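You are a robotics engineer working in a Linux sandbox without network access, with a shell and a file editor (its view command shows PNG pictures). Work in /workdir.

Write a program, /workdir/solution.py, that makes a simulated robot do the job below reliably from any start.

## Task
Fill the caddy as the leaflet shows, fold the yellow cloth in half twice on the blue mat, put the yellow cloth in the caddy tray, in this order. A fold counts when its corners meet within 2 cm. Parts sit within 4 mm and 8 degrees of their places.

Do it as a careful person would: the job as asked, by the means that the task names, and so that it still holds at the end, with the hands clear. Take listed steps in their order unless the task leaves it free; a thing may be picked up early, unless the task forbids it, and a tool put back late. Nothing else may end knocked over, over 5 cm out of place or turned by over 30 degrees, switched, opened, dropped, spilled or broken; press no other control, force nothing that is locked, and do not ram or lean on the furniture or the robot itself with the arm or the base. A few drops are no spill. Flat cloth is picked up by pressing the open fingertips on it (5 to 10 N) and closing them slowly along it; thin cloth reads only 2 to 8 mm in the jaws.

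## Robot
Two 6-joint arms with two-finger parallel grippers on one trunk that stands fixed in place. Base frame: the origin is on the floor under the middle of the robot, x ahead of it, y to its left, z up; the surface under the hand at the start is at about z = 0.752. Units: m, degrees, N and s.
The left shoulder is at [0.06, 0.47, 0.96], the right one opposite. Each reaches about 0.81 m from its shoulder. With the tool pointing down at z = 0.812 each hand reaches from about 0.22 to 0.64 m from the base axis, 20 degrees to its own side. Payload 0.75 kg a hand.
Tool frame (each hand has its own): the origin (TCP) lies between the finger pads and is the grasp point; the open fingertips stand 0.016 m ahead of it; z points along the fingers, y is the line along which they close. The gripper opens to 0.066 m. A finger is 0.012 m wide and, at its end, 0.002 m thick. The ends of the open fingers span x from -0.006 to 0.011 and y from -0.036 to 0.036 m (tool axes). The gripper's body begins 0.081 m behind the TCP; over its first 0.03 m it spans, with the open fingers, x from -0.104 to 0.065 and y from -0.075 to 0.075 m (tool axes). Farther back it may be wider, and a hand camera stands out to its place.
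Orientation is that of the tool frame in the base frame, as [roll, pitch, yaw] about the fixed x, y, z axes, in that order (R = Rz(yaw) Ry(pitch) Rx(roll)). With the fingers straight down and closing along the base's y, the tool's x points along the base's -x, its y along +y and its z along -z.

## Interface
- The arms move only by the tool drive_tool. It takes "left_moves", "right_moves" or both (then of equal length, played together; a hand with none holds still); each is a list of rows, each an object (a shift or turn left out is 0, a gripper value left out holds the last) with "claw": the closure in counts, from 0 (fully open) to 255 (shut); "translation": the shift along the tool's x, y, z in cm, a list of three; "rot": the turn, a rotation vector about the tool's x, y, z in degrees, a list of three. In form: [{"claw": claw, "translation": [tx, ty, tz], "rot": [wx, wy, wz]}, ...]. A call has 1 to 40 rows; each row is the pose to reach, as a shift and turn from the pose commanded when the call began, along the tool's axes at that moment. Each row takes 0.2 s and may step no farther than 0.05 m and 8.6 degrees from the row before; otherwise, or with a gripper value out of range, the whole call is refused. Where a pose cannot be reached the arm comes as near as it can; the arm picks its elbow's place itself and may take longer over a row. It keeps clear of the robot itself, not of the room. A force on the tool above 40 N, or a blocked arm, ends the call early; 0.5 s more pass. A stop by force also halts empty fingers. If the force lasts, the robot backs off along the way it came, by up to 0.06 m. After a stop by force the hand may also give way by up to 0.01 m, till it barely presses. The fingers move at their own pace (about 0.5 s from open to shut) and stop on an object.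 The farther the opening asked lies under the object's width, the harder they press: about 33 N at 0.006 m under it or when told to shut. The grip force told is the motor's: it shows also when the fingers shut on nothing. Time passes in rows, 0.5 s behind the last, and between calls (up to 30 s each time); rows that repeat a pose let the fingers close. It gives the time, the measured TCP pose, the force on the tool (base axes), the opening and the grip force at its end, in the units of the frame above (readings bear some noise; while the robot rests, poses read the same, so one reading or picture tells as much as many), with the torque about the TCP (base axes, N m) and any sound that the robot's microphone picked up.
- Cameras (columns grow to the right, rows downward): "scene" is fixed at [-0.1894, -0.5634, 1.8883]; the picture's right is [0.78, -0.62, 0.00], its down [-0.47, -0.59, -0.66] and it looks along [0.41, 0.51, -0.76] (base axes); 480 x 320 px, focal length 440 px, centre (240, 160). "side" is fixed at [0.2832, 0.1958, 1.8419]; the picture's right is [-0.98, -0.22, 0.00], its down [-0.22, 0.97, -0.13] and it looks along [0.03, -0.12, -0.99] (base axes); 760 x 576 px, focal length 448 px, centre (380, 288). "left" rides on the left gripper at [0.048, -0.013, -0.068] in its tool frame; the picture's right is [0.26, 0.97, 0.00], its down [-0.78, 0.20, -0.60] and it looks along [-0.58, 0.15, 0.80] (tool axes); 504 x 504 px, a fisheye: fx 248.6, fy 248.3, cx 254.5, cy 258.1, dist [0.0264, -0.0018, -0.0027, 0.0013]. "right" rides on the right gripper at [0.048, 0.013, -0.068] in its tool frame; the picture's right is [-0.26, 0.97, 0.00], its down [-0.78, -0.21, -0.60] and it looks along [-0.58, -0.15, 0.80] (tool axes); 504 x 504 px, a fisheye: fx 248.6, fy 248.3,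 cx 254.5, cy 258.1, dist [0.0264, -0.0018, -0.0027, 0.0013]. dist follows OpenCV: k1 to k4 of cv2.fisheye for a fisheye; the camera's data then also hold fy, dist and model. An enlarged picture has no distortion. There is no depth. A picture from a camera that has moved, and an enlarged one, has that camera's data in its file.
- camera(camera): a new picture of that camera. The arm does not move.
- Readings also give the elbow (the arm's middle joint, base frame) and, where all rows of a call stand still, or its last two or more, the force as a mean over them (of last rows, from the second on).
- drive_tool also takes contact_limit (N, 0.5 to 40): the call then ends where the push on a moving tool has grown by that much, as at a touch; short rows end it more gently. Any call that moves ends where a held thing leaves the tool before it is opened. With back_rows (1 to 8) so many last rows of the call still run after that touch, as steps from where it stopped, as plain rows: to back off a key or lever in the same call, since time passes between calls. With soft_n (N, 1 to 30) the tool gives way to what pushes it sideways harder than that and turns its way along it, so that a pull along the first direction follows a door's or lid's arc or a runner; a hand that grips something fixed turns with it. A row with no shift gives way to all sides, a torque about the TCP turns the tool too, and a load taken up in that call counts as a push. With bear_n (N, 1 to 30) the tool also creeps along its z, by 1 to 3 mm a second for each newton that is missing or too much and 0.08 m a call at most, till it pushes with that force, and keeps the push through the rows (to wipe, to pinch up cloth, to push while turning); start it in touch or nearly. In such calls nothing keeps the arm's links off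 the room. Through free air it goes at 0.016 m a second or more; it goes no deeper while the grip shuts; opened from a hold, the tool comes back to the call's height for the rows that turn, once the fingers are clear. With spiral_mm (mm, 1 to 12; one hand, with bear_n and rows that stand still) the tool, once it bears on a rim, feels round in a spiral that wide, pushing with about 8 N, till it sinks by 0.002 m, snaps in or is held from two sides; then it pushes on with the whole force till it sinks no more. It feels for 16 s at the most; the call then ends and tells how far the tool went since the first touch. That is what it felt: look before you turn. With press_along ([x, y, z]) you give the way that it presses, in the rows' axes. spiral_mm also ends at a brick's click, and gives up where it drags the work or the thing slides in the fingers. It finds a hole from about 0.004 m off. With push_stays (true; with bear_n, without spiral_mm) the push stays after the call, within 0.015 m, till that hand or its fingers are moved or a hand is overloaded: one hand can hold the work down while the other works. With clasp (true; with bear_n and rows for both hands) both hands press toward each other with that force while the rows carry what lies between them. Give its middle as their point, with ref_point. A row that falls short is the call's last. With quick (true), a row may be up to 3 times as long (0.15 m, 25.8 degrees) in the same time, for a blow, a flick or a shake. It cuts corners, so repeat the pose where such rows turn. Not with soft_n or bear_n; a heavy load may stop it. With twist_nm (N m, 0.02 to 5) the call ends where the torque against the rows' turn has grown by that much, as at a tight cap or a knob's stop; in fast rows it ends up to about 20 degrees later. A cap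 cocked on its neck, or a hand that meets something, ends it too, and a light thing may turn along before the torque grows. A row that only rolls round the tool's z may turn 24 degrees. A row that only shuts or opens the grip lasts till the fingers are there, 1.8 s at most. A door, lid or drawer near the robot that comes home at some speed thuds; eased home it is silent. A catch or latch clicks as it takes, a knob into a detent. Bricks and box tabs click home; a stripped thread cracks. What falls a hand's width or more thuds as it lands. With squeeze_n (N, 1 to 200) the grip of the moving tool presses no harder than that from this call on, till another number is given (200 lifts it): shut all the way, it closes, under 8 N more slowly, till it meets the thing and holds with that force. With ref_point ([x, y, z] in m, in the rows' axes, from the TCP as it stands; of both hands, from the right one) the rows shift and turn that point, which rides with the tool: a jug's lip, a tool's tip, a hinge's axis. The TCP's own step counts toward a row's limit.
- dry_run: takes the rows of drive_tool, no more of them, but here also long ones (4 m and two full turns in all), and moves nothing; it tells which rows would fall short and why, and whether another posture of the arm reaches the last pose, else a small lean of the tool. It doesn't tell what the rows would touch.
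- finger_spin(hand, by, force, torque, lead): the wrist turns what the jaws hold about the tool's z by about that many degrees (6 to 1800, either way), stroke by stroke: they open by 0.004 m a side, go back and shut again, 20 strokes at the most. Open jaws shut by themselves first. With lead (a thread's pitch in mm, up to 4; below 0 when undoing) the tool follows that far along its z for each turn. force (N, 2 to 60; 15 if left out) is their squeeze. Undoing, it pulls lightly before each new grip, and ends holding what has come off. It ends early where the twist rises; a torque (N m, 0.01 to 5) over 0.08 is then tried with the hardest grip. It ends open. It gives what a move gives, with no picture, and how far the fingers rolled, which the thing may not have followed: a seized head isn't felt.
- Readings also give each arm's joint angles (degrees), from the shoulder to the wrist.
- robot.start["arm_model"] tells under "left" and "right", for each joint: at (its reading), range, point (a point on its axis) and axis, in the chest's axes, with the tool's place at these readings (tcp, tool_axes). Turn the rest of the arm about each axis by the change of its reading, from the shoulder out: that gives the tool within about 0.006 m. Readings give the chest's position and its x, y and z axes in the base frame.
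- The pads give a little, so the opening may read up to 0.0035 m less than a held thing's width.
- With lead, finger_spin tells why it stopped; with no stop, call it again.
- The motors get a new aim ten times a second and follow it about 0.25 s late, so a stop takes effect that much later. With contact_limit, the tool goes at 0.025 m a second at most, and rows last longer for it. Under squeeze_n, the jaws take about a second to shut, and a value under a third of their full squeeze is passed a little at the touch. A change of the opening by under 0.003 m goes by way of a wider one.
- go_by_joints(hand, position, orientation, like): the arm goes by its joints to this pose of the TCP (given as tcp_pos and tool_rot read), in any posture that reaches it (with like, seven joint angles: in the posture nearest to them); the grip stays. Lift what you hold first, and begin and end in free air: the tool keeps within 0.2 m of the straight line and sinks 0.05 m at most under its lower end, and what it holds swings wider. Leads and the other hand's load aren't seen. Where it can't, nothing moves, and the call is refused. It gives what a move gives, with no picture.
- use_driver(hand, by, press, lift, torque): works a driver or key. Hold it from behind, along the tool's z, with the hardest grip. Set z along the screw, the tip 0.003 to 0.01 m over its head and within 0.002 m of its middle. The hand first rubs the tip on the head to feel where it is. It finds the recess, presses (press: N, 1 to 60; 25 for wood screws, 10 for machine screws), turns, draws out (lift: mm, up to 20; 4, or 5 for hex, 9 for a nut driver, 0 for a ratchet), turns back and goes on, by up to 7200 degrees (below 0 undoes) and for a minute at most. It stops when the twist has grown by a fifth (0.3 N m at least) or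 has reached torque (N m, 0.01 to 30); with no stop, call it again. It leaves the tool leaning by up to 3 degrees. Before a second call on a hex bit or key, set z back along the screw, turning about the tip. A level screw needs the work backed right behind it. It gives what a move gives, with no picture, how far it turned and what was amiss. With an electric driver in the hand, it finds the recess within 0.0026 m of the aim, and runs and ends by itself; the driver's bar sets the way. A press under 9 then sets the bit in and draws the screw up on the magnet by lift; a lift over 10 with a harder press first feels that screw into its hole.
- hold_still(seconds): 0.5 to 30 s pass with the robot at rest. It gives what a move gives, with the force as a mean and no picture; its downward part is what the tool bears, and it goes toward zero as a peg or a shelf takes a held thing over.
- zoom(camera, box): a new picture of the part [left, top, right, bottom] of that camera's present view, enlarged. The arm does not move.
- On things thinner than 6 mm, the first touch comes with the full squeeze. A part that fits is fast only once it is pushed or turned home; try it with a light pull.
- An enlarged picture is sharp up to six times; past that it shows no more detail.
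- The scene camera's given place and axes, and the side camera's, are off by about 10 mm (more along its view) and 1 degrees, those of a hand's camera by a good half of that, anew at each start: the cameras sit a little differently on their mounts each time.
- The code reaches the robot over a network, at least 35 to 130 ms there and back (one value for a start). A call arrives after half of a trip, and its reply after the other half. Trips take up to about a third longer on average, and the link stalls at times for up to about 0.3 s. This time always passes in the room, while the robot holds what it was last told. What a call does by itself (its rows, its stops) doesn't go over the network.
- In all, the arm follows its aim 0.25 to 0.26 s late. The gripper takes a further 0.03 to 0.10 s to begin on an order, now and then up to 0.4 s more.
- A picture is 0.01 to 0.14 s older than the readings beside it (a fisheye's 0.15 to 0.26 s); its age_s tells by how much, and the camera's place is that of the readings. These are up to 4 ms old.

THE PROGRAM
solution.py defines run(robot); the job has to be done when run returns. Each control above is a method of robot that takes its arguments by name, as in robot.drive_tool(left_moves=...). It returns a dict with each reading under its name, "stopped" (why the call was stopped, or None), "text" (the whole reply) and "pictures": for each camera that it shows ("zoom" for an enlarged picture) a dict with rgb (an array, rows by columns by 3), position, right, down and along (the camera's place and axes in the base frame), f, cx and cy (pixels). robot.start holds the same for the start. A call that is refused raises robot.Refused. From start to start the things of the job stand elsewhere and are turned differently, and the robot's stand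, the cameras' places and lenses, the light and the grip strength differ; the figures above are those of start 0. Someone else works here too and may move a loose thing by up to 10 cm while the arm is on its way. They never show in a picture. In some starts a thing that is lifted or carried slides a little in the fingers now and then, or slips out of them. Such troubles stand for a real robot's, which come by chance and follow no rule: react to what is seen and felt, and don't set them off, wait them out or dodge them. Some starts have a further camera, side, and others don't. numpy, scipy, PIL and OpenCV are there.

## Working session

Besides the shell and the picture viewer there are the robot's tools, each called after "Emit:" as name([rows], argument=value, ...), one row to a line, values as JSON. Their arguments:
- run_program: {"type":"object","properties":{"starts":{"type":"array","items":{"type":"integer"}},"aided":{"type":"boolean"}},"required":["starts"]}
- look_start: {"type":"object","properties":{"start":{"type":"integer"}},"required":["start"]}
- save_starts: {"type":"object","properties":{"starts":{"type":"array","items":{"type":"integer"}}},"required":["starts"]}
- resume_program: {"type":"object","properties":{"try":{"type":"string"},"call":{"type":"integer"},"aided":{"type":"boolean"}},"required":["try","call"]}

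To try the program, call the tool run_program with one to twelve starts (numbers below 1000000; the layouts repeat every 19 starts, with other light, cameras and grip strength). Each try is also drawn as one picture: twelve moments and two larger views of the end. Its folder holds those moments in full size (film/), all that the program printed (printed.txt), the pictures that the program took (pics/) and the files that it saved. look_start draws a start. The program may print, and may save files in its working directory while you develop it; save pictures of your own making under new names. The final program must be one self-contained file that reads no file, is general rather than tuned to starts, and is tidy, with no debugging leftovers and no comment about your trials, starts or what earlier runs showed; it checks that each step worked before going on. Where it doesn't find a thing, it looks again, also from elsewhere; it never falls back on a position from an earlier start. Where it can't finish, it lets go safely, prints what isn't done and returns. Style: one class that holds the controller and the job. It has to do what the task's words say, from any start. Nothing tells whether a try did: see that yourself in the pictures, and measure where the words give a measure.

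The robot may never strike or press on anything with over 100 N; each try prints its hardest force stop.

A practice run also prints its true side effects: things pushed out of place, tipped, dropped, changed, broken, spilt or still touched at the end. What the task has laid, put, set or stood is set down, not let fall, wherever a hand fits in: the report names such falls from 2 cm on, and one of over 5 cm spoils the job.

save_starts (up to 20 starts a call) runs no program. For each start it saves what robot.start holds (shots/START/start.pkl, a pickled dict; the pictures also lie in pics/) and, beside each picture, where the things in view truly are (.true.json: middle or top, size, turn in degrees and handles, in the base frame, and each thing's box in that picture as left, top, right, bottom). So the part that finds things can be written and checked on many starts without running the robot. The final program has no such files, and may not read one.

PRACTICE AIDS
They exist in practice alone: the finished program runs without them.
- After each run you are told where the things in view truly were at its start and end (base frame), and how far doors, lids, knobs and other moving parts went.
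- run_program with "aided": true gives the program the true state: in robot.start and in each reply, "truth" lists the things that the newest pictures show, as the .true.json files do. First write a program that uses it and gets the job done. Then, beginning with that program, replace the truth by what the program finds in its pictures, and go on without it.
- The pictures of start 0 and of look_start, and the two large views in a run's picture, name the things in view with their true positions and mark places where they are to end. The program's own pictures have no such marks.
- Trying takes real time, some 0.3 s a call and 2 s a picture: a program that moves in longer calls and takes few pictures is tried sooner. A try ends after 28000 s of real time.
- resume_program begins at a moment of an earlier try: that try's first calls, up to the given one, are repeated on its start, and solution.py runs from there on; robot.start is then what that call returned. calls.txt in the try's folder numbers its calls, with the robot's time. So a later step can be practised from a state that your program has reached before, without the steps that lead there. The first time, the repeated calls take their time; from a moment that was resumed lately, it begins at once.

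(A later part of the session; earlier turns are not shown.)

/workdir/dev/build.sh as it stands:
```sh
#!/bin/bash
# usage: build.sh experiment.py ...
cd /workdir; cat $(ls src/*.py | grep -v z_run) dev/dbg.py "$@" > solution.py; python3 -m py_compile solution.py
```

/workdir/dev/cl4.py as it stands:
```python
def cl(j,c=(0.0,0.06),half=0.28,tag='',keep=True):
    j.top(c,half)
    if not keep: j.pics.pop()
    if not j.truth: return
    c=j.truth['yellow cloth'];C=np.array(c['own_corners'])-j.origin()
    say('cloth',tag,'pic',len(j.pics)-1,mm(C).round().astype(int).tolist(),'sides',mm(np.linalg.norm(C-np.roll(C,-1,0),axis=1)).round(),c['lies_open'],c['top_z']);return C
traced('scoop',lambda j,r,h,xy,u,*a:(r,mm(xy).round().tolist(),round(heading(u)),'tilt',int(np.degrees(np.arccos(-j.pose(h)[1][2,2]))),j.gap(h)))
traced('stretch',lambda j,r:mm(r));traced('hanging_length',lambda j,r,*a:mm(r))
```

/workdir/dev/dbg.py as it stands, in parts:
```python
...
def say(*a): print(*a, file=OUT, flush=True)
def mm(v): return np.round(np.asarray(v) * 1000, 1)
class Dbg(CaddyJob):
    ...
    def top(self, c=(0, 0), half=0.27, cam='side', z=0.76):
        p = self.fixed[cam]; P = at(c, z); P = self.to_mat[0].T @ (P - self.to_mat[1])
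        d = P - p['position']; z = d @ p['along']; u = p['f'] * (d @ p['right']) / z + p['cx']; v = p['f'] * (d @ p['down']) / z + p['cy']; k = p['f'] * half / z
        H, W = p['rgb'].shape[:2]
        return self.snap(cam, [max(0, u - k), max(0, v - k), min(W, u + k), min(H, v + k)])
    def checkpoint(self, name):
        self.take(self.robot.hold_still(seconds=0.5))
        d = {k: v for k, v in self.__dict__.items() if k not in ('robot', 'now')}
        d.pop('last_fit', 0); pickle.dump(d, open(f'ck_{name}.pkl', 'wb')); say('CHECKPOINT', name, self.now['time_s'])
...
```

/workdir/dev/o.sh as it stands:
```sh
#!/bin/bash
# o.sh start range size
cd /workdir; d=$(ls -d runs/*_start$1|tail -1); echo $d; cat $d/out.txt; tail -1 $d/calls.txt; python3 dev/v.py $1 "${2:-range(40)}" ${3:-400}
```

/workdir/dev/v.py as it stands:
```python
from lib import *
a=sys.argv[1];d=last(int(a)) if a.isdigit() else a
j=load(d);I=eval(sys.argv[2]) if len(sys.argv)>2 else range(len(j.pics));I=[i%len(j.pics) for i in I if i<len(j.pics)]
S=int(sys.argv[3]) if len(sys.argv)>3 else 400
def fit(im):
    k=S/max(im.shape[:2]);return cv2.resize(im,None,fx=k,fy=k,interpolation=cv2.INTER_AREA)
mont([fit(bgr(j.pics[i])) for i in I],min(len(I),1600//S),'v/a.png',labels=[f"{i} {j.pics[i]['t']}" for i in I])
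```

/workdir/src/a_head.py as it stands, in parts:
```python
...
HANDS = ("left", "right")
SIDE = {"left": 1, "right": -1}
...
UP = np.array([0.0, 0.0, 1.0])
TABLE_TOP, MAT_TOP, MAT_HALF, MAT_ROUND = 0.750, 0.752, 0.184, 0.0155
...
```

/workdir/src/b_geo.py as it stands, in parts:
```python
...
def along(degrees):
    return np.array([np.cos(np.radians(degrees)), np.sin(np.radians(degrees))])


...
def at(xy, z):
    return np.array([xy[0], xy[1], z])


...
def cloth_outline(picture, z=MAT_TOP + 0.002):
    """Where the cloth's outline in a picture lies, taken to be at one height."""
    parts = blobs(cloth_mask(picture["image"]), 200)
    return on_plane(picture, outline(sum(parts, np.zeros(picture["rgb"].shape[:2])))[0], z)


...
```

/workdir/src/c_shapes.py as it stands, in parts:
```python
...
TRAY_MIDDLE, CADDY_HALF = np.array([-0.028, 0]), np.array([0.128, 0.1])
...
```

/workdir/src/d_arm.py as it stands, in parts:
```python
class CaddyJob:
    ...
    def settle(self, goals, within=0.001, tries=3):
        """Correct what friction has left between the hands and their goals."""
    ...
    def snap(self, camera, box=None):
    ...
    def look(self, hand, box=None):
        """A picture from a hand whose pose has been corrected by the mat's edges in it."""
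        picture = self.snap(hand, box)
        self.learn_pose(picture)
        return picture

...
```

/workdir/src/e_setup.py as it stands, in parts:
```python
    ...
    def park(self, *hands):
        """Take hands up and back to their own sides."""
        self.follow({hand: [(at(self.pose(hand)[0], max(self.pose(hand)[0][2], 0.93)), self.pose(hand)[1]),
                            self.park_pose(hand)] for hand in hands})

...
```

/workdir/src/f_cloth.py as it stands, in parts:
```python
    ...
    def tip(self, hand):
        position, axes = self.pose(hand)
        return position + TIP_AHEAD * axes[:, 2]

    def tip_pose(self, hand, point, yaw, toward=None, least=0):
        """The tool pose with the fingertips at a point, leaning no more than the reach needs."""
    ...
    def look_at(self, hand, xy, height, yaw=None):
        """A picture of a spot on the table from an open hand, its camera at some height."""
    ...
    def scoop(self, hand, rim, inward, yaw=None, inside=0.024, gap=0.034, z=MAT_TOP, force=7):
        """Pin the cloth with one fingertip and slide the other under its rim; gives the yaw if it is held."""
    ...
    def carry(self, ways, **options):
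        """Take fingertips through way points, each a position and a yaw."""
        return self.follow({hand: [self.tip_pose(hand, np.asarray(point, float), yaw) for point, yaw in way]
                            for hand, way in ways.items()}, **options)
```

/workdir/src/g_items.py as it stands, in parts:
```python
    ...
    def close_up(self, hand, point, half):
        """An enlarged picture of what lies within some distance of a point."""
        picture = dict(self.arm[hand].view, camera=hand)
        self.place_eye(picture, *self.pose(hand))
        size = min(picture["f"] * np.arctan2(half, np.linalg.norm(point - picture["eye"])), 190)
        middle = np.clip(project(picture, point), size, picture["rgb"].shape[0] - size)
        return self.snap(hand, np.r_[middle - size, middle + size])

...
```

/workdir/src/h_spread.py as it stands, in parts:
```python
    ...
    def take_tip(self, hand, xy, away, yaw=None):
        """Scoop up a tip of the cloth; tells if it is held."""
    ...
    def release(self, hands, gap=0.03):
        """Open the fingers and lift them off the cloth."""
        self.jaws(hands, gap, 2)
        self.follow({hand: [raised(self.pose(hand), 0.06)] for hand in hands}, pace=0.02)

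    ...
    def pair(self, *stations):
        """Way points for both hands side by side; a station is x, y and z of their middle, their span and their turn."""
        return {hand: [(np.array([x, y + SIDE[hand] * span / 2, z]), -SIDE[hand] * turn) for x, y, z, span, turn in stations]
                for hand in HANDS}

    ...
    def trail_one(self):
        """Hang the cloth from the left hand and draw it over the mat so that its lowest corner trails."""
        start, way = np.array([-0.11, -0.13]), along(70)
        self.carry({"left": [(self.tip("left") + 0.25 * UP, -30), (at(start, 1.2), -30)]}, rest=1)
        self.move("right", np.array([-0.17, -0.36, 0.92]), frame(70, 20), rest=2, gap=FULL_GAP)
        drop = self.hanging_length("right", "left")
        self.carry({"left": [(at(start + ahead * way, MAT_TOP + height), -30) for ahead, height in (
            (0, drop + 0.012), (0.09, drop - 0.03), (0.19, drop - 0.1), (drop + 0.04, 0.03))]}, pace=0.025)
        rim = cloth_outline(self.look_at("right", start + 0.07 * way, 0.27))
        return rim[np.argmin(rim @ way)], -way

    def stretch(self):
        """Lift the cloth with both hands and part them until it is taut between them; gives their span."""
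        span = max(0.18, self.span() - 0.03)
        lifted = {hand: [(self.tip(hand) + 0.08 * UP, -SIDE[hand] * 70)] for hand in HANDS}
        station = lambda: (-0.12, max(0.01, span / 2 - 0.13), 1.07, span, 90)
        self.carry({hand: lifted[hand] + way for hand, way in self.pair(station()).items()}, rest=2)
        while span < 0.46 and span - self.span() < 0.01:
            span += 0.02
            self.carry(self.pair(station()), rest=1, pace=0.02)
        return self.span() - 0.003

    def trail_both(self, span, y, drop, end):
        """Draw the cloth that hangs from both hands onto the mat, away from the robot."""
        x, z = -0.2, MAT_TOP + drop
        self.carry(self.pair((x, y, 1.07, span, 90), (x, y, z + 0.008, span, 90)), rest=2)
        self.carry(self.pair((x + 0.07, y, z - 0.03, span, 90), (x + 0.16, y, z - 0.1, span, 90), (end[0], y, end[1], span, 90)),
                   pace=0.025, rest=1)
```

```bash
cd /workdir; python3 - <<'E'
p='src/h_spread.py';s=open(p).read()
a=s.index("    def stretch(self");b=s.index("    def trail_both(self")
s=s[:a]+'''    def stretch(self, most):
        """Lift the cloth with both hands and part them to a span, or until it is taut; gives their span."""
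        lifted = {hand: [(self.tip(hand) + 0.08 * UP, -SIDE[hand] * 70)] for hand in HANDS}
        for span in most - np.array([0.06, 0.04, 0.02, 0]):
            ways = self.pair((-0.12, max(0.01, most / 2 - 0.13), 1.07, span, 90))
            self.carry({hand: lifted.pop(hand, []) + way for hand, way in ways.items()}, rest=1)
            if span - self.span() > 0.01:
                return self.span() - 0.005
        return most

'''+s[b:]
s=s.replace("return rim[np.argmin(rim @ way)], -way","return rim[np.argmin(rim @ way)], -way, drop")
open(p,'w').write(s)
E
cat > dev/e23.py <<'E'
def experiment(j):
    L,R='left','right'
    p=j.look_at(L,np.array([0.08,0.3]),0.32);o=cloth_outline(p);c=o.mean(0);u=along(-130);t=o[np.argmax((o-c)@u)]
    assert j.take_tip(L,t,u)
    t,u,d=j.trail_one();del j.pics[:];cl(j)
    assert j.take_tip(R,t,u)
    w=j.stretch(d);y=max(0.02,w/2-0.12);j.top((-0.1,0),0.3,'scene',.92)
    j.trail_both(w,y,0.24,(0.06,0.83));j.carry(j.pair((0.03,y,0.775,w,90)));j.release([L]);cl(j)
    p=j.look_at(L,np.array([-0.08,y]),0.33);o=cloth_outline(p);t=o[np.argmin(o[:,0])]
    assert j.take_tip(L,t,along(180),-90)
    w=j.stretch(0.272);y=max(0.04,w/2-0.11);j.top((-0.1,0),0.3,'scene',.92)
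    j.trail_both(w,y,0.28,(0.11,0.84));cl(j);j.carry(j.pair((0.03,y,0.775,w,90)));j.release(HANDS);j.park(*HANDS);cl(j);j.checkpoint('laid')
E
sed -i "s/traced('stretch',lambda j,r:mm(r))/traced('stretch',lambda j,r,*a:(mm(r),mm(j.span()),j.gap('left'),j.gap('right')))/" dev/cl4.py
dev/build.sh dev/cl4.py dev/e23.py
```

```text
(no output)
```

Emit:
resume_program(try="026_start2", call=188, aided=true)

```text
start 2: the program ran to its end; ended at 418 s after 55 calls; force stops 0; side effects: none; picture: runs/029_start2/film.png
truly, at the start (base frame, m): screen mist bottle middle [0.309, 0.08, 0.808], turned -50.0 degrees; dusting brush middle [0.448, 0.271, 0.796], turned 77.0 degrees; swab box middle [0.318, 0.345, 0.79], turned -116.0 degrees; lens pen middle [0.498, 0.448, 0.796], turned -114.0 degrees; dropper bottle middle [0.386, 0.315, 0.793], turned 125.0 degrees; yellow cloth middle [0.582, 0.351, 0.767], its own corners [[0.47, 0.416, 0.751], [0.478, 0.312, 0.751], [0.663, 0.249, 0.751], [0.667, 0.454, 0.751]], 38% lying open; blue mat top [0.47, 0.04, 0.752], turned -90.0 degrees; caddy tray top [0.405, -0.27, 0.754], turned -90.0 degrees; cleaning caddy middle [0.433, -0.27, 0.767], turned -90.0 degrees
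truly, at the end (base frame, m): screen mist bottle middle [0.533, -0.195, 0.81], turned -81.0 degrees; dusting brush middle [0.534, -0.238, 0.8], turned 50.0 degrees; swab box middle [0.533, -0.277, 0.794], turned -179.0 degrees; lens pen middle [0.534, -0.315, 0.8], turned -145.0 degrees; dropper bottle middle [0.533, -0.35, 0.797], turned 111.0 degrees; yellow cloth middle [0.46, 0.072, 0.755], its own corners [[0.34, -0.075, 0.754], [0.335, 0.215, 0.753], [0.512, 0.211, 0.786], [0.511, -0.052, 0.79]], 69% lying open; blue mat top [0.47, 0.04, 0.752], turned -90.0 degrees; caddy tray top [0.405, -0.27, 0.754], turned -90.0 degrees; cleaning caddy middle [0.433, -0.27, 0.767], turned -90.0 degrees
```

```bash
cd /workdir; dev/o.sh 2 "range(40)" 320
```

```text
runs/029_start2
FROM /workdir/runs/026_start2/ck_filled.pkl
 330.8 scoop left -> (True, [9.0, 270.0], 45, 'tilt', 3, 0.0016) p1
 339.0 hanging_length right left -> 357.9 p2
cloth  pic 0 [[-150, 73, 756], [20, 247, 804], [-72, 31, 762], [11, -117, 764]] sides [248. 238. 170. 249.] 0.47 0.804
 358.8 scoop right -> (True, [13.0, -114.0], 80, 'tilt', 10, 0.0019) p1
 367.4 stretch -> (np.float64(357.9), np.float64(354.3), 0.0016, 0.0015) p1
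cloth  pic 3 [[-2, 42, 753], [10, 215, 751], [-102, 68, 753], [30, -114, 793]] sides [173. 185. 228. 164.] 0.51 0.796
 394.7 scoop left -> (True, [-102.0, 63.0], -11, 'tilt', 2, 0.0028) p5
 402.0 stretch -> (np.float64(272.0), np.float64(269.8), 0.0028, 0.0015) p5
cloth  pic 7 [[-130, -115, 754], [-136, 175, 753], [109, 172, 843], [100, -92, 861]] sides [290. 261. 265. 255.] 0.85 0.861
cloth  pic 8 [[-130, -115, 754], [-135, 175, 753], [42, 171, 786], [41, -92, 790]] sides [290. 180. 263. 176.] 0.69 0.79
CHECKPOINT laid 417.7
243 417.7 s hold_still
```

View /workdir/v/a.png

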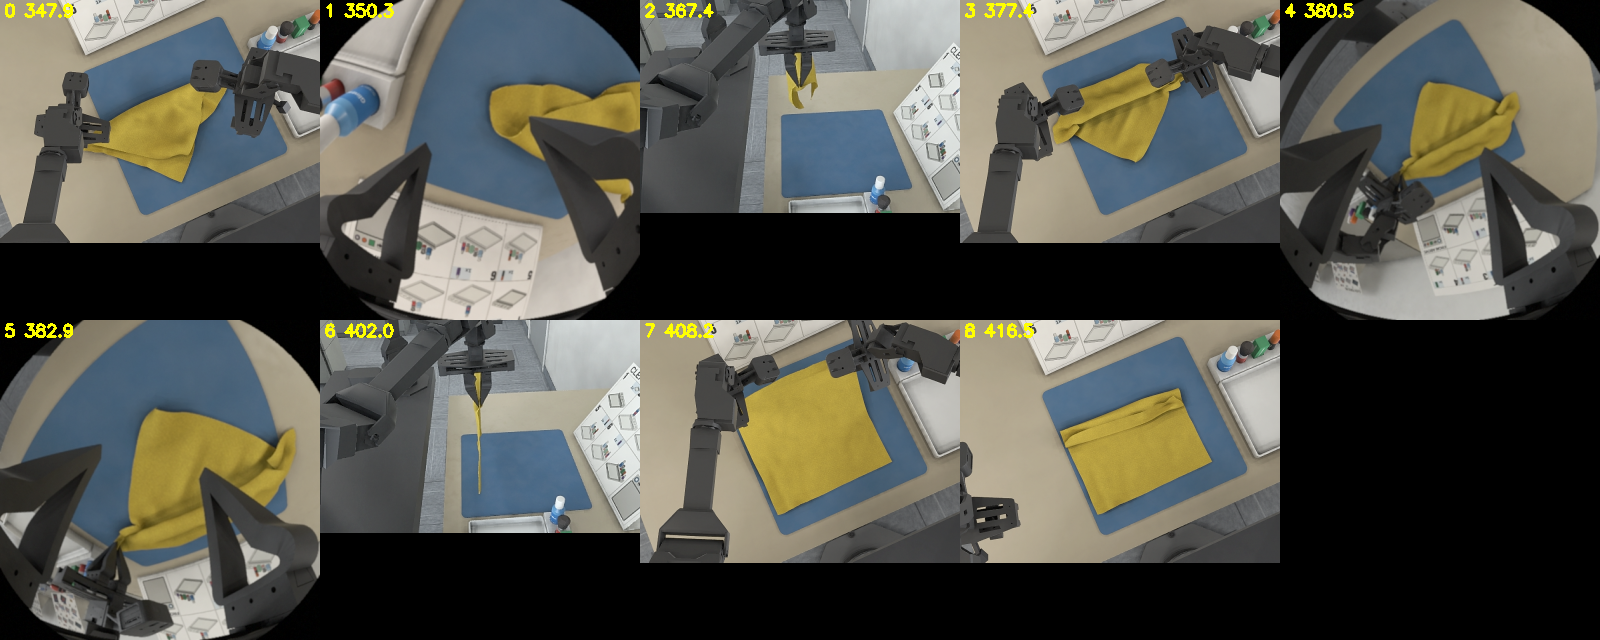

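```bash
cd /workdir
cat > dev/e24.py <<'E'
def corner(j,p,xy,away):
    o=cloth_outline(p);o=o[np.linalg.norm(o-xy,axis=1)<0.06];return o[np.argmax(o@away)]
def experiment(j):
    L,R='left','right'
    p=j.look_at(L,np.array([-0.04,0.03]),0.4,0);o=cloth_outline(p)
    for h in HANDS:
        u=along(135*SIDE[h]);assert j.take_tip(h,o[np.argmax(o@u)],u,-135*SIDE[h] if 0 else -45*SIDE[h])
    say('span',mm(j.span()));del j.pics[:]
    w=j.stretch(0.272);y=-0.005
    j.trail_both(w,y,0.28,(0.095,0.84));C=cl(j,(0,0),0.22)
    j.carry(j.pair((0.05,y,0.857,w,100),(-0.01,y,0.86,w,120),(-0.07,y,0.838,w,135)),pace=0.02,rest=2)
    E={}
    for h in HANDS:
        p=j.look(h);c=corner(j,p,np.array([-0.15,y+SIDE[h]*0.145]),along(135*SIDE[h]));say(h,mm(c));E[h]=at(c+[0.0115,-0.0115*SIDE[h]],MAT_TOP+0.008)
    j.carry({h:[(E[h]+[0.025,0,0.04],-135*SIDE[h]),(E[h],-135*SIDE[h])] for h in HANDS},pace=0.015,rest=1)
    j.settle({h:j.tip_pose(h,E[h],-SIDE[h]*135) for h in HANDS},0.0015);j.top((0,0),0.2,'scene',.78);cl(j,keep=False);say([mm(j.tip(h)) for h in HANDS])
    j.release(HANDS)
    for h in HANDS: j.close_up(h,E[h],0.05)
    j.park(R);p=j.look_at(L,np.array([-0.07,0.0]),0.36,0);j.close_up(L,np.array([-0.07,0,0.752]),0.2);cl(j,keep=False);j.checkpoint('fold1')
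    o=cloth_outline(p);x0,x1=o[:,0].min(),o[:,0].max();xm=(x0+x1)/2
    m=o[abs(o[:,0]-xm)<0.01];yl,yr=m[:,1].max(),m[:,1].min();say(mm([x0,x1,yl,yr]))
    j.scoop(L,np.array([xm,yl]),along(-90),0,0.03,0.04);j.snap(L,[120,90,390,360])
    S=j.tip(L);E=np.array([xm,yr+0.02,0.765])
    j.carry({L:[(S+(E-S)*s+UP*z,0) for s,z in((.1,.06),(.3,.1),(.5,.115))]},pace=0.02,rest=1);j.top((-0.05,0),0.2,'scene',.78)
    j.carry({L:[(S+(E-S)*s+UP*z,0) for s,z in((.7,.095),(.9,.045),(1,0))]},pace=0.02,rest=1);j.top((-0.05,0),0.2,'scene',.78);cl(j,keep=False)
    j.release([L]);j.park(L);cl(j,(-0.05,-0.05),0.17)
    p=j.look_at(R,np.array([-0.07,-0.07]),0.27,0);j.close_up(R,np.array([-0.07,-0.07,0.752]),0.12);j.checkpoint('fold2')
    o=cloth_outline(p);x0,x1=o[:,0].min(),o[:,0].max();xm=(x0+x1)/2
    m=o[abs(o[:,0]-xm)<0.01];yl,yr=m[:,1].max(),m[:,1].min();say(mm([x0,x1,yl,yr]))
    j.scoop(R,np.array([xm,yl]),along(-90),0,0.035,0.046);j.snap(R,[120,90,390,360])
    T=j.caddy[0][:2]+j.caddy[1][:2,:2]@TRAY_MIDDLE
    j.carry({R:[((xm,yl-0.03,0.83),0),((xm,yl-0.1,0.92),0),((T[0],T[1]+0.06,0.92),0)]},pace=0.025,rest=2);j.top((-0.05,-0.25),0.2,'scene',.85);cl(j,keep=False)
    j.carry({R:[((T[0],T[1]+dy,z),0) for dy,z in((0.04,0.885),(-0.02,0.84),(-0.05,0.8),(-0.06,0.768))]},pace=0.02,rest=2);j.top((-0.05,-0.3),0.15,'scene',.8)
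    j.release([R]);j.look_at(R,T,0.27,0);j.park(R);C=cl(j,(-0.05,-0.3),0.17)
E
dev/build.sh dev/cl4.py dev/e24.py
```

```text
(no output)
```

Emit:
resume_program(try="029_start2", call=243, aided=true)

```text
start 2: the program ran to its end; ended at 515 s after 55 calls; force stops 0; side effects: none; picture: runs/030_start2/film.png
truly, at the start (base frame, m): screen mist bottle middle [0.309, 0.08, 0.808], turned -50.0 degrees; dusting brush middle [0.448, 0.271, 0.796], turned 77.0 degrees; swab box middle [0.318, 0.345, 0.79], turned -116.0 degrees; lens pen middle [0.498, 0.448, 0.796], turned -114.0 degrees; dropper bottle middle [0.386, 0.315, 0.793], turned 125.0 degrees; yellow cloth middle [0.582, 0.351, 0.767], its own corners [[0.47, 0.416, 0.751], [0.478, 0.312, 0.751], [0.663, 0.249, 0.751], [0.667, 0.454, 0.751]], 38% lying open; blue mat top [0.47, 0.04, 0.752], turned -90.0 degrees; caddy tray top [0.405, -0.27, 0.754], turned -90.0 degrees; cleaning caddy middle [0.433, -0.27, 0.767], turned -90.0 degrees
truly, at the end (base frame, m): screen mist bottle middle [0.533, -0.195, 0.81], turned -81.0 degrees; dusting brush middle [0.534, -0.238, 0.8], turned 50.0 degrees; swab box middle [0.533, -0.277, 0.794], turned -179.0 degrees; lens pen middle [0.534, -0.315, 0.8], turned -145.0 degrees; dropper bottle middle [0.533, -0.35, 0.797], turned 111.0 degrees; yellow cloth middle [0.4, 0.007, 0.764], its own corners [[0.343, -0.04, 0.774], [0.372, -0.063, 0.811], [0.305, 0.087, 0.759], [0.33, -0.074, 0.753]], 30% lying open; blue mat top [0.47, 0.04, 0.752], turned -90.0 degrees; caddy tray top [0.405, -0.27, 0.754], turned -90.0 degrees; cleaning caddy middle [0.433, -0.27, 0.767], turned -90.0 degrees; leaflet middle [0.796, -0.008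, 0.883], turned -87.0 degrees
EXC
```

```bash
cd /workdir; dev/o.sh 2 "range(40)" 320
```

```text
runs/030_start2
FROM /workdir/runs/029_start2/ck_laid.pkl
 433.2 scoop left -> (True, [-133.0, 174.0], -47, 'tilt', 2, 0.0016) p1
 446.4 scoop right -> (True, [-127.0, -114.0], 49, 'tilt', 2, 0.0015) p2
span 259.2
 456.0 stretch -> (np.float64(248.1), np.float64(253.1), 0.0018, 0.0015) p-1
cloth  pic 0 [[92, -133, 849], [92, 127, 861], [-99, 174, 753], [-139, -116, 753]] sides [260. 224. 293. 251.] 0.74 0.861
left [-99.  170.8]
right [-123.2 -116. ]
cloth  pic 3 [[-112, -105, 764], [-84, 160, 777], [-99, 174, 753], [-139, -116, 753]] sides [267.  32. 293.  31.] 0.45 0.79
[array([-88.3, 156.9, 762.7]), array([-112.2, -102.6,  760.7])]
cloth  pic 7 [[-130, -90, 764], [-80, 185, 759], [-101, 175, 753], [-140, -114, 753]] sides [280.  24. 292.  28.] 0.45 0.787
CHECKPOINT fold1 488.5
[-136.9   30.3  182.9 -125.5]
 497.0 scoop left -> (True, [-53.0, 183.0], -90, 'tilt', 2, 0.0017) p7
cloth  pic 10 [[-125, -81, 774], [-74, -67, 802], [-164, 47, 759], [-140, -114, 753]] sides [ 60. 152. 163.  42.] 0.29 0.802
cloth  pic 11 [[-127, -80, 774], [-98, -103, 811], [-165, 47, 759], [-140, -114, 753]] sides [ 52. 172. 163.  42.] 0.3 0.811
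CHECKPOINT fold2 515.4
[-162.7    1.4   79.1 -123.2]
Traceback (most recent call last):
  File "solution.py", line 1365, in run
    try: experiment(j)
         ~~~~~~~~~~^^^
  File "solution.py", line 1429, in experiment
    j.scoop(R,np.array([xm,yl]),along(-90),0,0.035,0.046);j.snap(R,[120,90,390,360])
    ~~~~~~~^^^^^^^^^^^^^^^^^^^^^^^^^^^^^^^^^^^^^^^^^^^^^^
  File "solution.py", line 1372, in f
    r=base(self,*a,**k);say('%6.1f'%self.now['time_s'],name,*[getattr(x,'name',x) for x in a if isinstance(x,(str,SimpleNamespace))],'->',fmt(self,r,*a) if fmt else r,'p%d'%(len(self.pics)-1));return r
  File "solution.py", line 887, in scoop
    axes = self.tip_pose(hand, at(rim + inward * inside, z), yaw, yaw + 180 * (abs(wrap(yaw - self.outward(hand, rim))) > 90))[1]
           ~~~~~~~~~~~~~^^^^^^^^^^^^^^^^^^^^^^^^^^^^^^^^^^^^^^^^^^^^^^^^^^^^^^^^^^^^^^^^^^^^^^^^^^^^^^^^^^^^^^^^^^^^^^^^^^^^^^
  File "solution.py", line 857, in tip_pose
    raise RuntimeError(f"the {hand} hand cannot reach {np.round(point, 3)}")
RuntimeError: the right hand cannot reach [-0.081  0.044  0.752]

298 515.4 s hold_still
```

View /workdir/v/a.png

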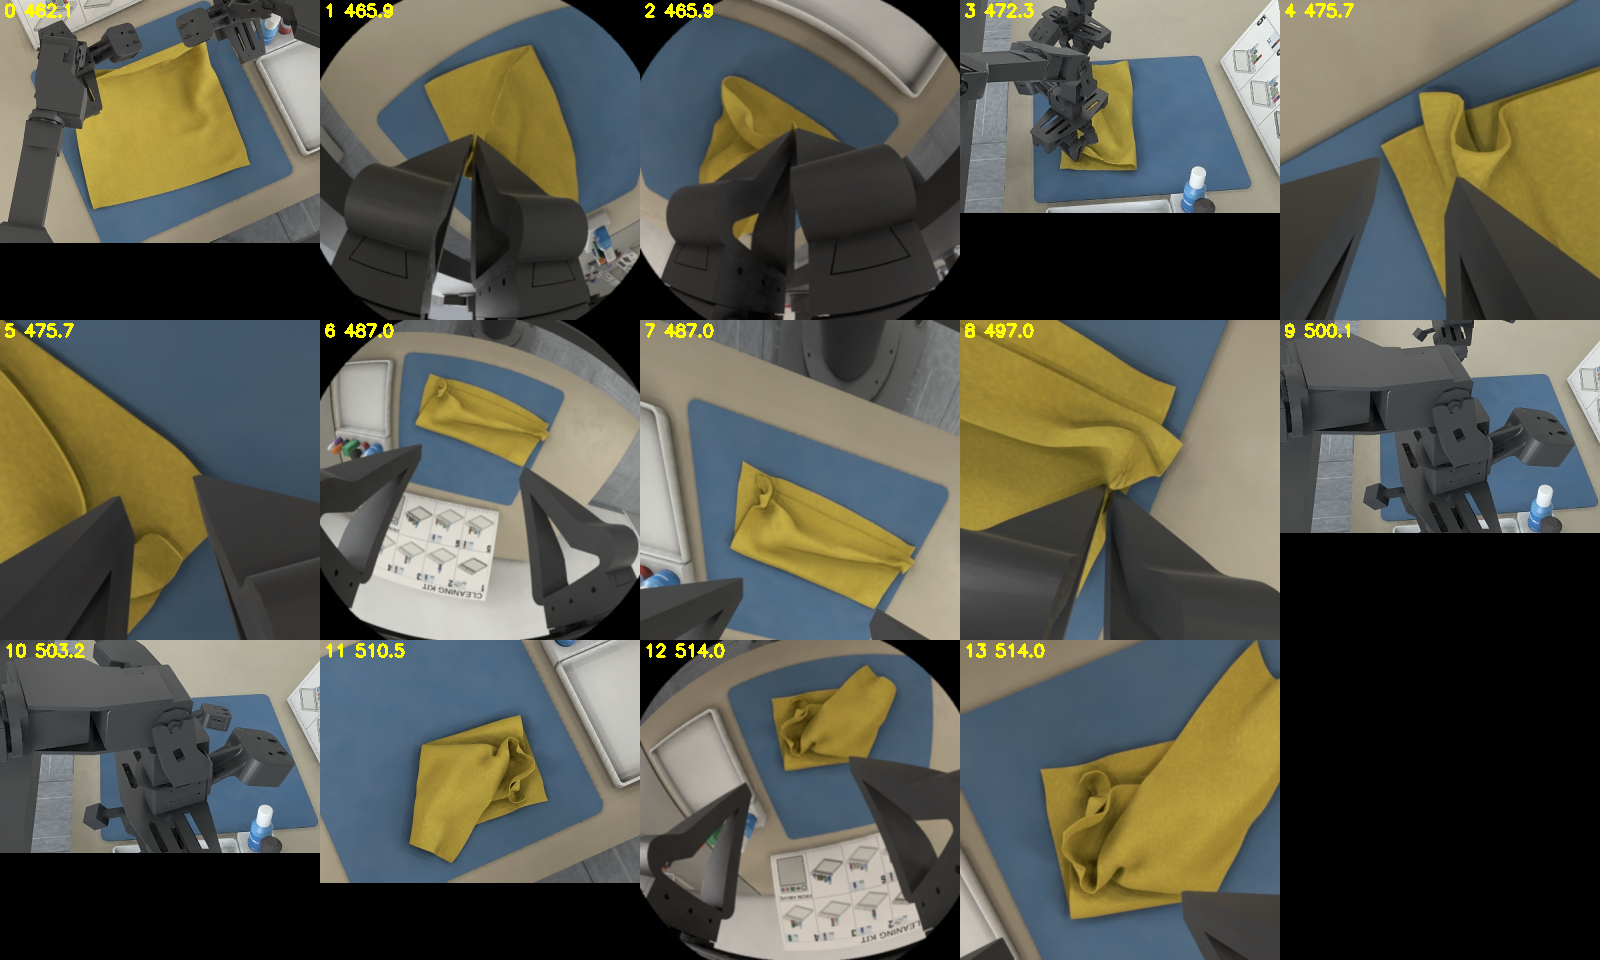

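```bash
cd /workdir
python3 - <<'E'
s=open('dev/e24.py').read()
s=s.replace("-135*SIDE[h] if 0 else -45*SIDE[h]","-135*SIDE[h]")
s=s.replace("def experiment(j):\n    L,R='left','right'\n","def experiment(j):\n    L,R='left','right'\n    if cloth_outline(j.look_at(L,np.array([-0.04,0.03]),0.4,0))[:,1].mean()>0.2: return spread(j)\n")
s=s.replace("w=j.stretch(0.272);y=-0.005","w=j.stretch(0.272);y=-0.015")
s=s.replace("np.array([xm,yl]),along(-90),0,0.03,0.04)","np.array([xm-0.005,yl]),along(-90),0,0.036,0.046)").replace("E=np.array([xm,yr+0.02,0.765])","E=np.array([xm-0.005,yr+0.022,0.765])")
open('dev/e24.py','w').write(open('dev/e23.py').read().replace('def experiment','def spread')+s)
E
dev/build.sh dev/cl4.py dev/e24.py
```

```text
(no output)
```

Emit:
resume_program(try="029_start2", call=243, aided=true)

```text
start 2: the program ran to its end; ended at 517 s after 59 calls; force stops 0; side effects: none; picture: runs/031_start2/film.png
truly, at the start (base frame, m): screen mist bottle middle [0.309, 0.08, 0.808], turned -50.0 degrees; dusting brush middle [0.448, 0.271, 0.796], turned 77.0 degrees; swab box middle [0.318, 0.345, 0.79], turned -116.0 degrees; lens pen middle [0.498, 0.448, 0.796], turned -114.0 degrees; dropper bottle middle [0.386, 0.315, 0.793], turned 125.0 degrees; yellow cloth middle [0.582, 0.351, 0.767], its own corners [[0.47, 0.416, 0.751], [0.478, 0.312, 0.751], [0.663, 0.249, 0.751], [0.667, 0.454, 0.751]], 38% lying open; blue mat top [0.47, 0.04, 0.752], turned -90.0 degrees; caddy tray top [0.405, -0.27, 0.754], turned -90.0 degrees; cleaning caddy middle [0.433, -0.27, 0.767], turned -90.0 degrees
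truly, at the end (base frame, m): screen mist bottle middle [0.533, -0.195, 0.81], turned -81.0 degrees; dusting brush middle [0.534, -0.238, 0.8], turned 50.0 degrees; swab box middle [0.533, -0.277, 0.794], turned -179.0 degrees; lens pen middle [0.534, -0.315, 0.8], turned -145.0 degrees; dropper bottle middle [0.533, -0.35, 0.797], turned 111.0 degrees; yellow cloth middle [0.377, -0.02, 0.76], its own corners [[0.301, -0.074, 0.758], [0.36, -0.057, 0.759], [0.301, 0.06, 0.753], [0.309, -0.098, 0.753]], 30% lying open; blue mat top [0.47, 0.04, 0.752], turned -90.0 degrees; caddy tray top [0.405, -0.27, 0.754], turned -90.0 degrees; cleaning caddy middle [0.433, -0.27, 0.767], turned -90.0 degrees; leaflet middle [0.796, -0.008, 0.883], turned -87.0 degrees
EXC
```

Emit:
resume_program(try="026_start5", call=212, aided=true)

```text
start 5: the program ran to its end; ended at 452 s after 55 calls; force stops 0; side effects: none; picture: runs/032_start5/film.png
truly, at the start (base frame, m): screen mist bottle middle [0.352, 0.346, 0.806], turned 40.0 degrees; dusting brush middle [0.432, 0.201, 0.798], turned 20.0 degrees; swab box middle [0.32, 0.443, 0.79], turned 56.0 degrees; lens pen middle [0.459, 0.452, 0.796], turned -94.0 degrees; dropper bottle middle [0.412, 0.281, 0.793], turned 120.0 degrees; yellow cloth middle [0.546, 0.358, 0.771], its own corners [[0.448, 0.422, 0.761], [0.464, 0.307, 0.751], [0.607, 0.245, 0.751], [0.543, 0.381, 0.806]], 27% lying open; blue mat top [0.47, 0.04, 0.752], turned -90.0 degrees; caddy tray top [0.405, -0.27, 0.754], turned -90.0 degrees; cleaning caddy middle [0.433, -0.27, 0.767], turned -90.0 degrees
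truly, at the end (base frame, m): screen mist bottle middle [0.532, -0.195, 0.81], turned -22.0 degrees; dusting brush middle [0.533, -0.236, 0.8], turned -11.0 degrees; swab box middle [0.532, -0.278, 0.794], turned 0.0 degrees; lens pen middle [0.533, -0.315, 0.8], turned -120.0 degrees; dropper bottle middle [0.532, -0.351, 0.797], turned 91.0 degrees; yellow cloth middle [0.459, 0.085, 0.757], its own corners [[0.481, 0.226, 0.758], [0.326, 0.219, 0.753], [0.357, -0.072, 0.753], [0.473, -0.024, 0.769]], 68% lying open; blue mat top [0.47, 0.04, 0.752], turned -90.0 degrees; caddy tray top [0.405, -0.27, 0.754], turned -90.0 degrees; cleaning caddy middle [0.433, -0.27, 0.767], turned -90.0 degrees
```

```bash
cd /workdir; ls -l --time-style=full-iso runs/03[12]*/{solution.py,out.txt,log.pkl} | cut -c30-; dev/o.sh 5 "range(40)" 320; cp v/a.png v/b.png; dev/o.sh 2 "range(40)" 320
```

```text
2250 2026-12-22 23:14:03.613730865 +0000 runs/031_start2/log.pkl
2430 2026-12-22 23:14:03.601730865 +0000 runs/031_start2/out.txt
7319 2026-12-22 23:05:05.000730533 +0000 runs/031_start2/solution.py
1331 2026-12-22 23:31:20.945684279 +0000 runs/032_start5/log.pkl
 956 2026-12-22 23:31:20.933684280 +0000 runs/032_start5/out.txt
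7319 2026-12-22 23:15:50.893656564 +0000 runs/032_start5/solution.py
runs/032_start5
FROM /workdir/runs/026_start5/ck_filled.pkl
 366.0 scoop left -> (True, [-6.0, 268.0], 65, 'tilt', 3, 0.0015) p2
 374.3 hanging_length right left -> 361.8 p3
cloth  pic 0 [[-143, 53, 754], [30, 245, 784], [-74, 36, 763], [-41, -124, 753]] sides [260. 234. 164. 204.] 0.46 0.793
 397.1 scoop right -> (True, [-40.0, -123.0], 57, 'tilt', 2, 0.0016) p1
 406.6 stretch -> (np.float64(361.8), np.float64(361.0), 0.0015, 0.0016) p1
cloth  pic 3 [[-105, 73, 757], [24, 238, 768], [-20, 33, 754], [31, -122, 781]] sides [210. 210. 165. 239.] 0.5 0.796
 429.6 scoop left -> (True, [-102.0, 72.0], 0, 'tilt', 2, 0.0015) p5
 436.6 stretch -> (np.float64(272.0), np.float64(265.6), 0.0015, 0.0016) p5
cloth  pic 7 [[108, 174, 847], [-144, 179, 753], [-115, -97, 753], [105, -100, 849]] sides [269. 278. 240. 274.] 0.78 0.852
cloth  pic 8 [[11, 186, 758], [-144, 179, 753], [-113, -112, 753], [3, -64, 769]] sides [155. 293. 127. 250.] 0.68 0.785
CHECKPOINT laid 451.9
267 451.9 s hold_still
runs/031_start2
FROM /workdir/runs/029_start2/ck_laid.pkl
 436.3 scoop left -> (True, [-133.0, 174.0], -47, 'tilt', 2, 0.0018) p2
 450.5 scoop right -> (True, [-127.0, -115.0], 49, 'tilt', 2, 0.0018) p3
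span 260.8
 458.8 stretch -> (np.float64(272.0), np.float64(267.9), 0.0018, 0.0018) p-1
cloth  pic 0 [[92, -151, 846], [94, 128, 860], [-139, 150, 753], [-162, -138, 753]] sides [279. 257. 289. 271.] 0.86 0.86
left [-134.8  148.8]
right [-139.8 -139.1]
cloth  pic 3 [[-128, -129, 763], [-119, 142, 778], [-138, 150, 753], [-161, -138, 753]] sides [272.  32. 289.  36.] 0.49 0.778
[array([-124.2,  137.8,  759.6]), array([-127.8, -127.1,  760.4])]
cloth  pic 7 [[-150, -135, 760], [-140, 149, 767], [-137, 150, 753], [-161, -138, 753]] sides [284.  14. 289.  13.] 0.51 0.767
CHECKPOINT fold1 489.5
[-158.     7.8  147.4 -147.7]
 499.0 scoop left -> (True, [-80.0, 147.0], -90, 'tilt', 2, 0.0025) p7
cloth  pic 10 [[-169, -114, 758], [-110, -97, 760], [-169, 20, 753], [-161, -138, 753]] sides [ 61. 131. 158.  26.] 0.3 0.791
cloth  pic 11 [[-169, -114, 758], [-110, -97, 759], [-169, 20, 753], [-161, -138, 753]] sides [ 61. 131. 158.  26.] 0.3 0.792
CHECKPOINT fold2 516.9
[-187.1   -7.7   34.7 -143.9]
Traceback (most recent call last):
  File "solution.py", line 1365, in run
    try: experiment(j)
         ~~~~~~~~~~^^^
  File "solution.py", line 1442, in experiment
    j.scoop(R,np.array([xm,yl]),along(-90),0,0.035,0.046);j.snap(R,[120,90,390,360])
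    ~~~~~~~^^^^^^^^^^^^^^^^^^^^^^^^^^^^^^^^^^^^^^^^^^^^^^
  File "solution.py", line 1372, in f
    r=base(self,*a,**k);say('%6.1f'%self.now['time_s'],name,*[getattr(x,'name',x) for x in a if isinstance(x,(str,SimpleNamespace))],'->',fmt(self,r,*a) if fmt else r,'p%d'%(len(self.pics)-1));return r
  File "solution.py", line 891, in scoop
    self.travel(hand, above, gap=gap, rest=1)
    ~~~~~~~~~~~^^^^^^^^^^^^^^^^^^^^^^^^^^^^^^
  File "solution.py", line 865, in travel
    return self.follow({hand: way + [pose]}, **options)
           ~~~~~~~~~~~^^^^^^^^^^^^^^^^^^^^^^^^^^^^^^^^^
  File "solution.py", line 666, in follow
    return self.play({hand: self.joint_path(hand, poses) for hand, poses in self.spaced(paths, pace).items()},
                            ~~~~~~~~~~~~~~~^^^^^^^^^^^^^
  File "solution.py", line 607, in joint_path
    raise RuntimeError(f"the {hand} hand cannot reach {np.round(position, 3)}")
RuntimeError: the right hand cannot reach [-0.099  0.016  0.899]

302 516.9 s hold_still
```

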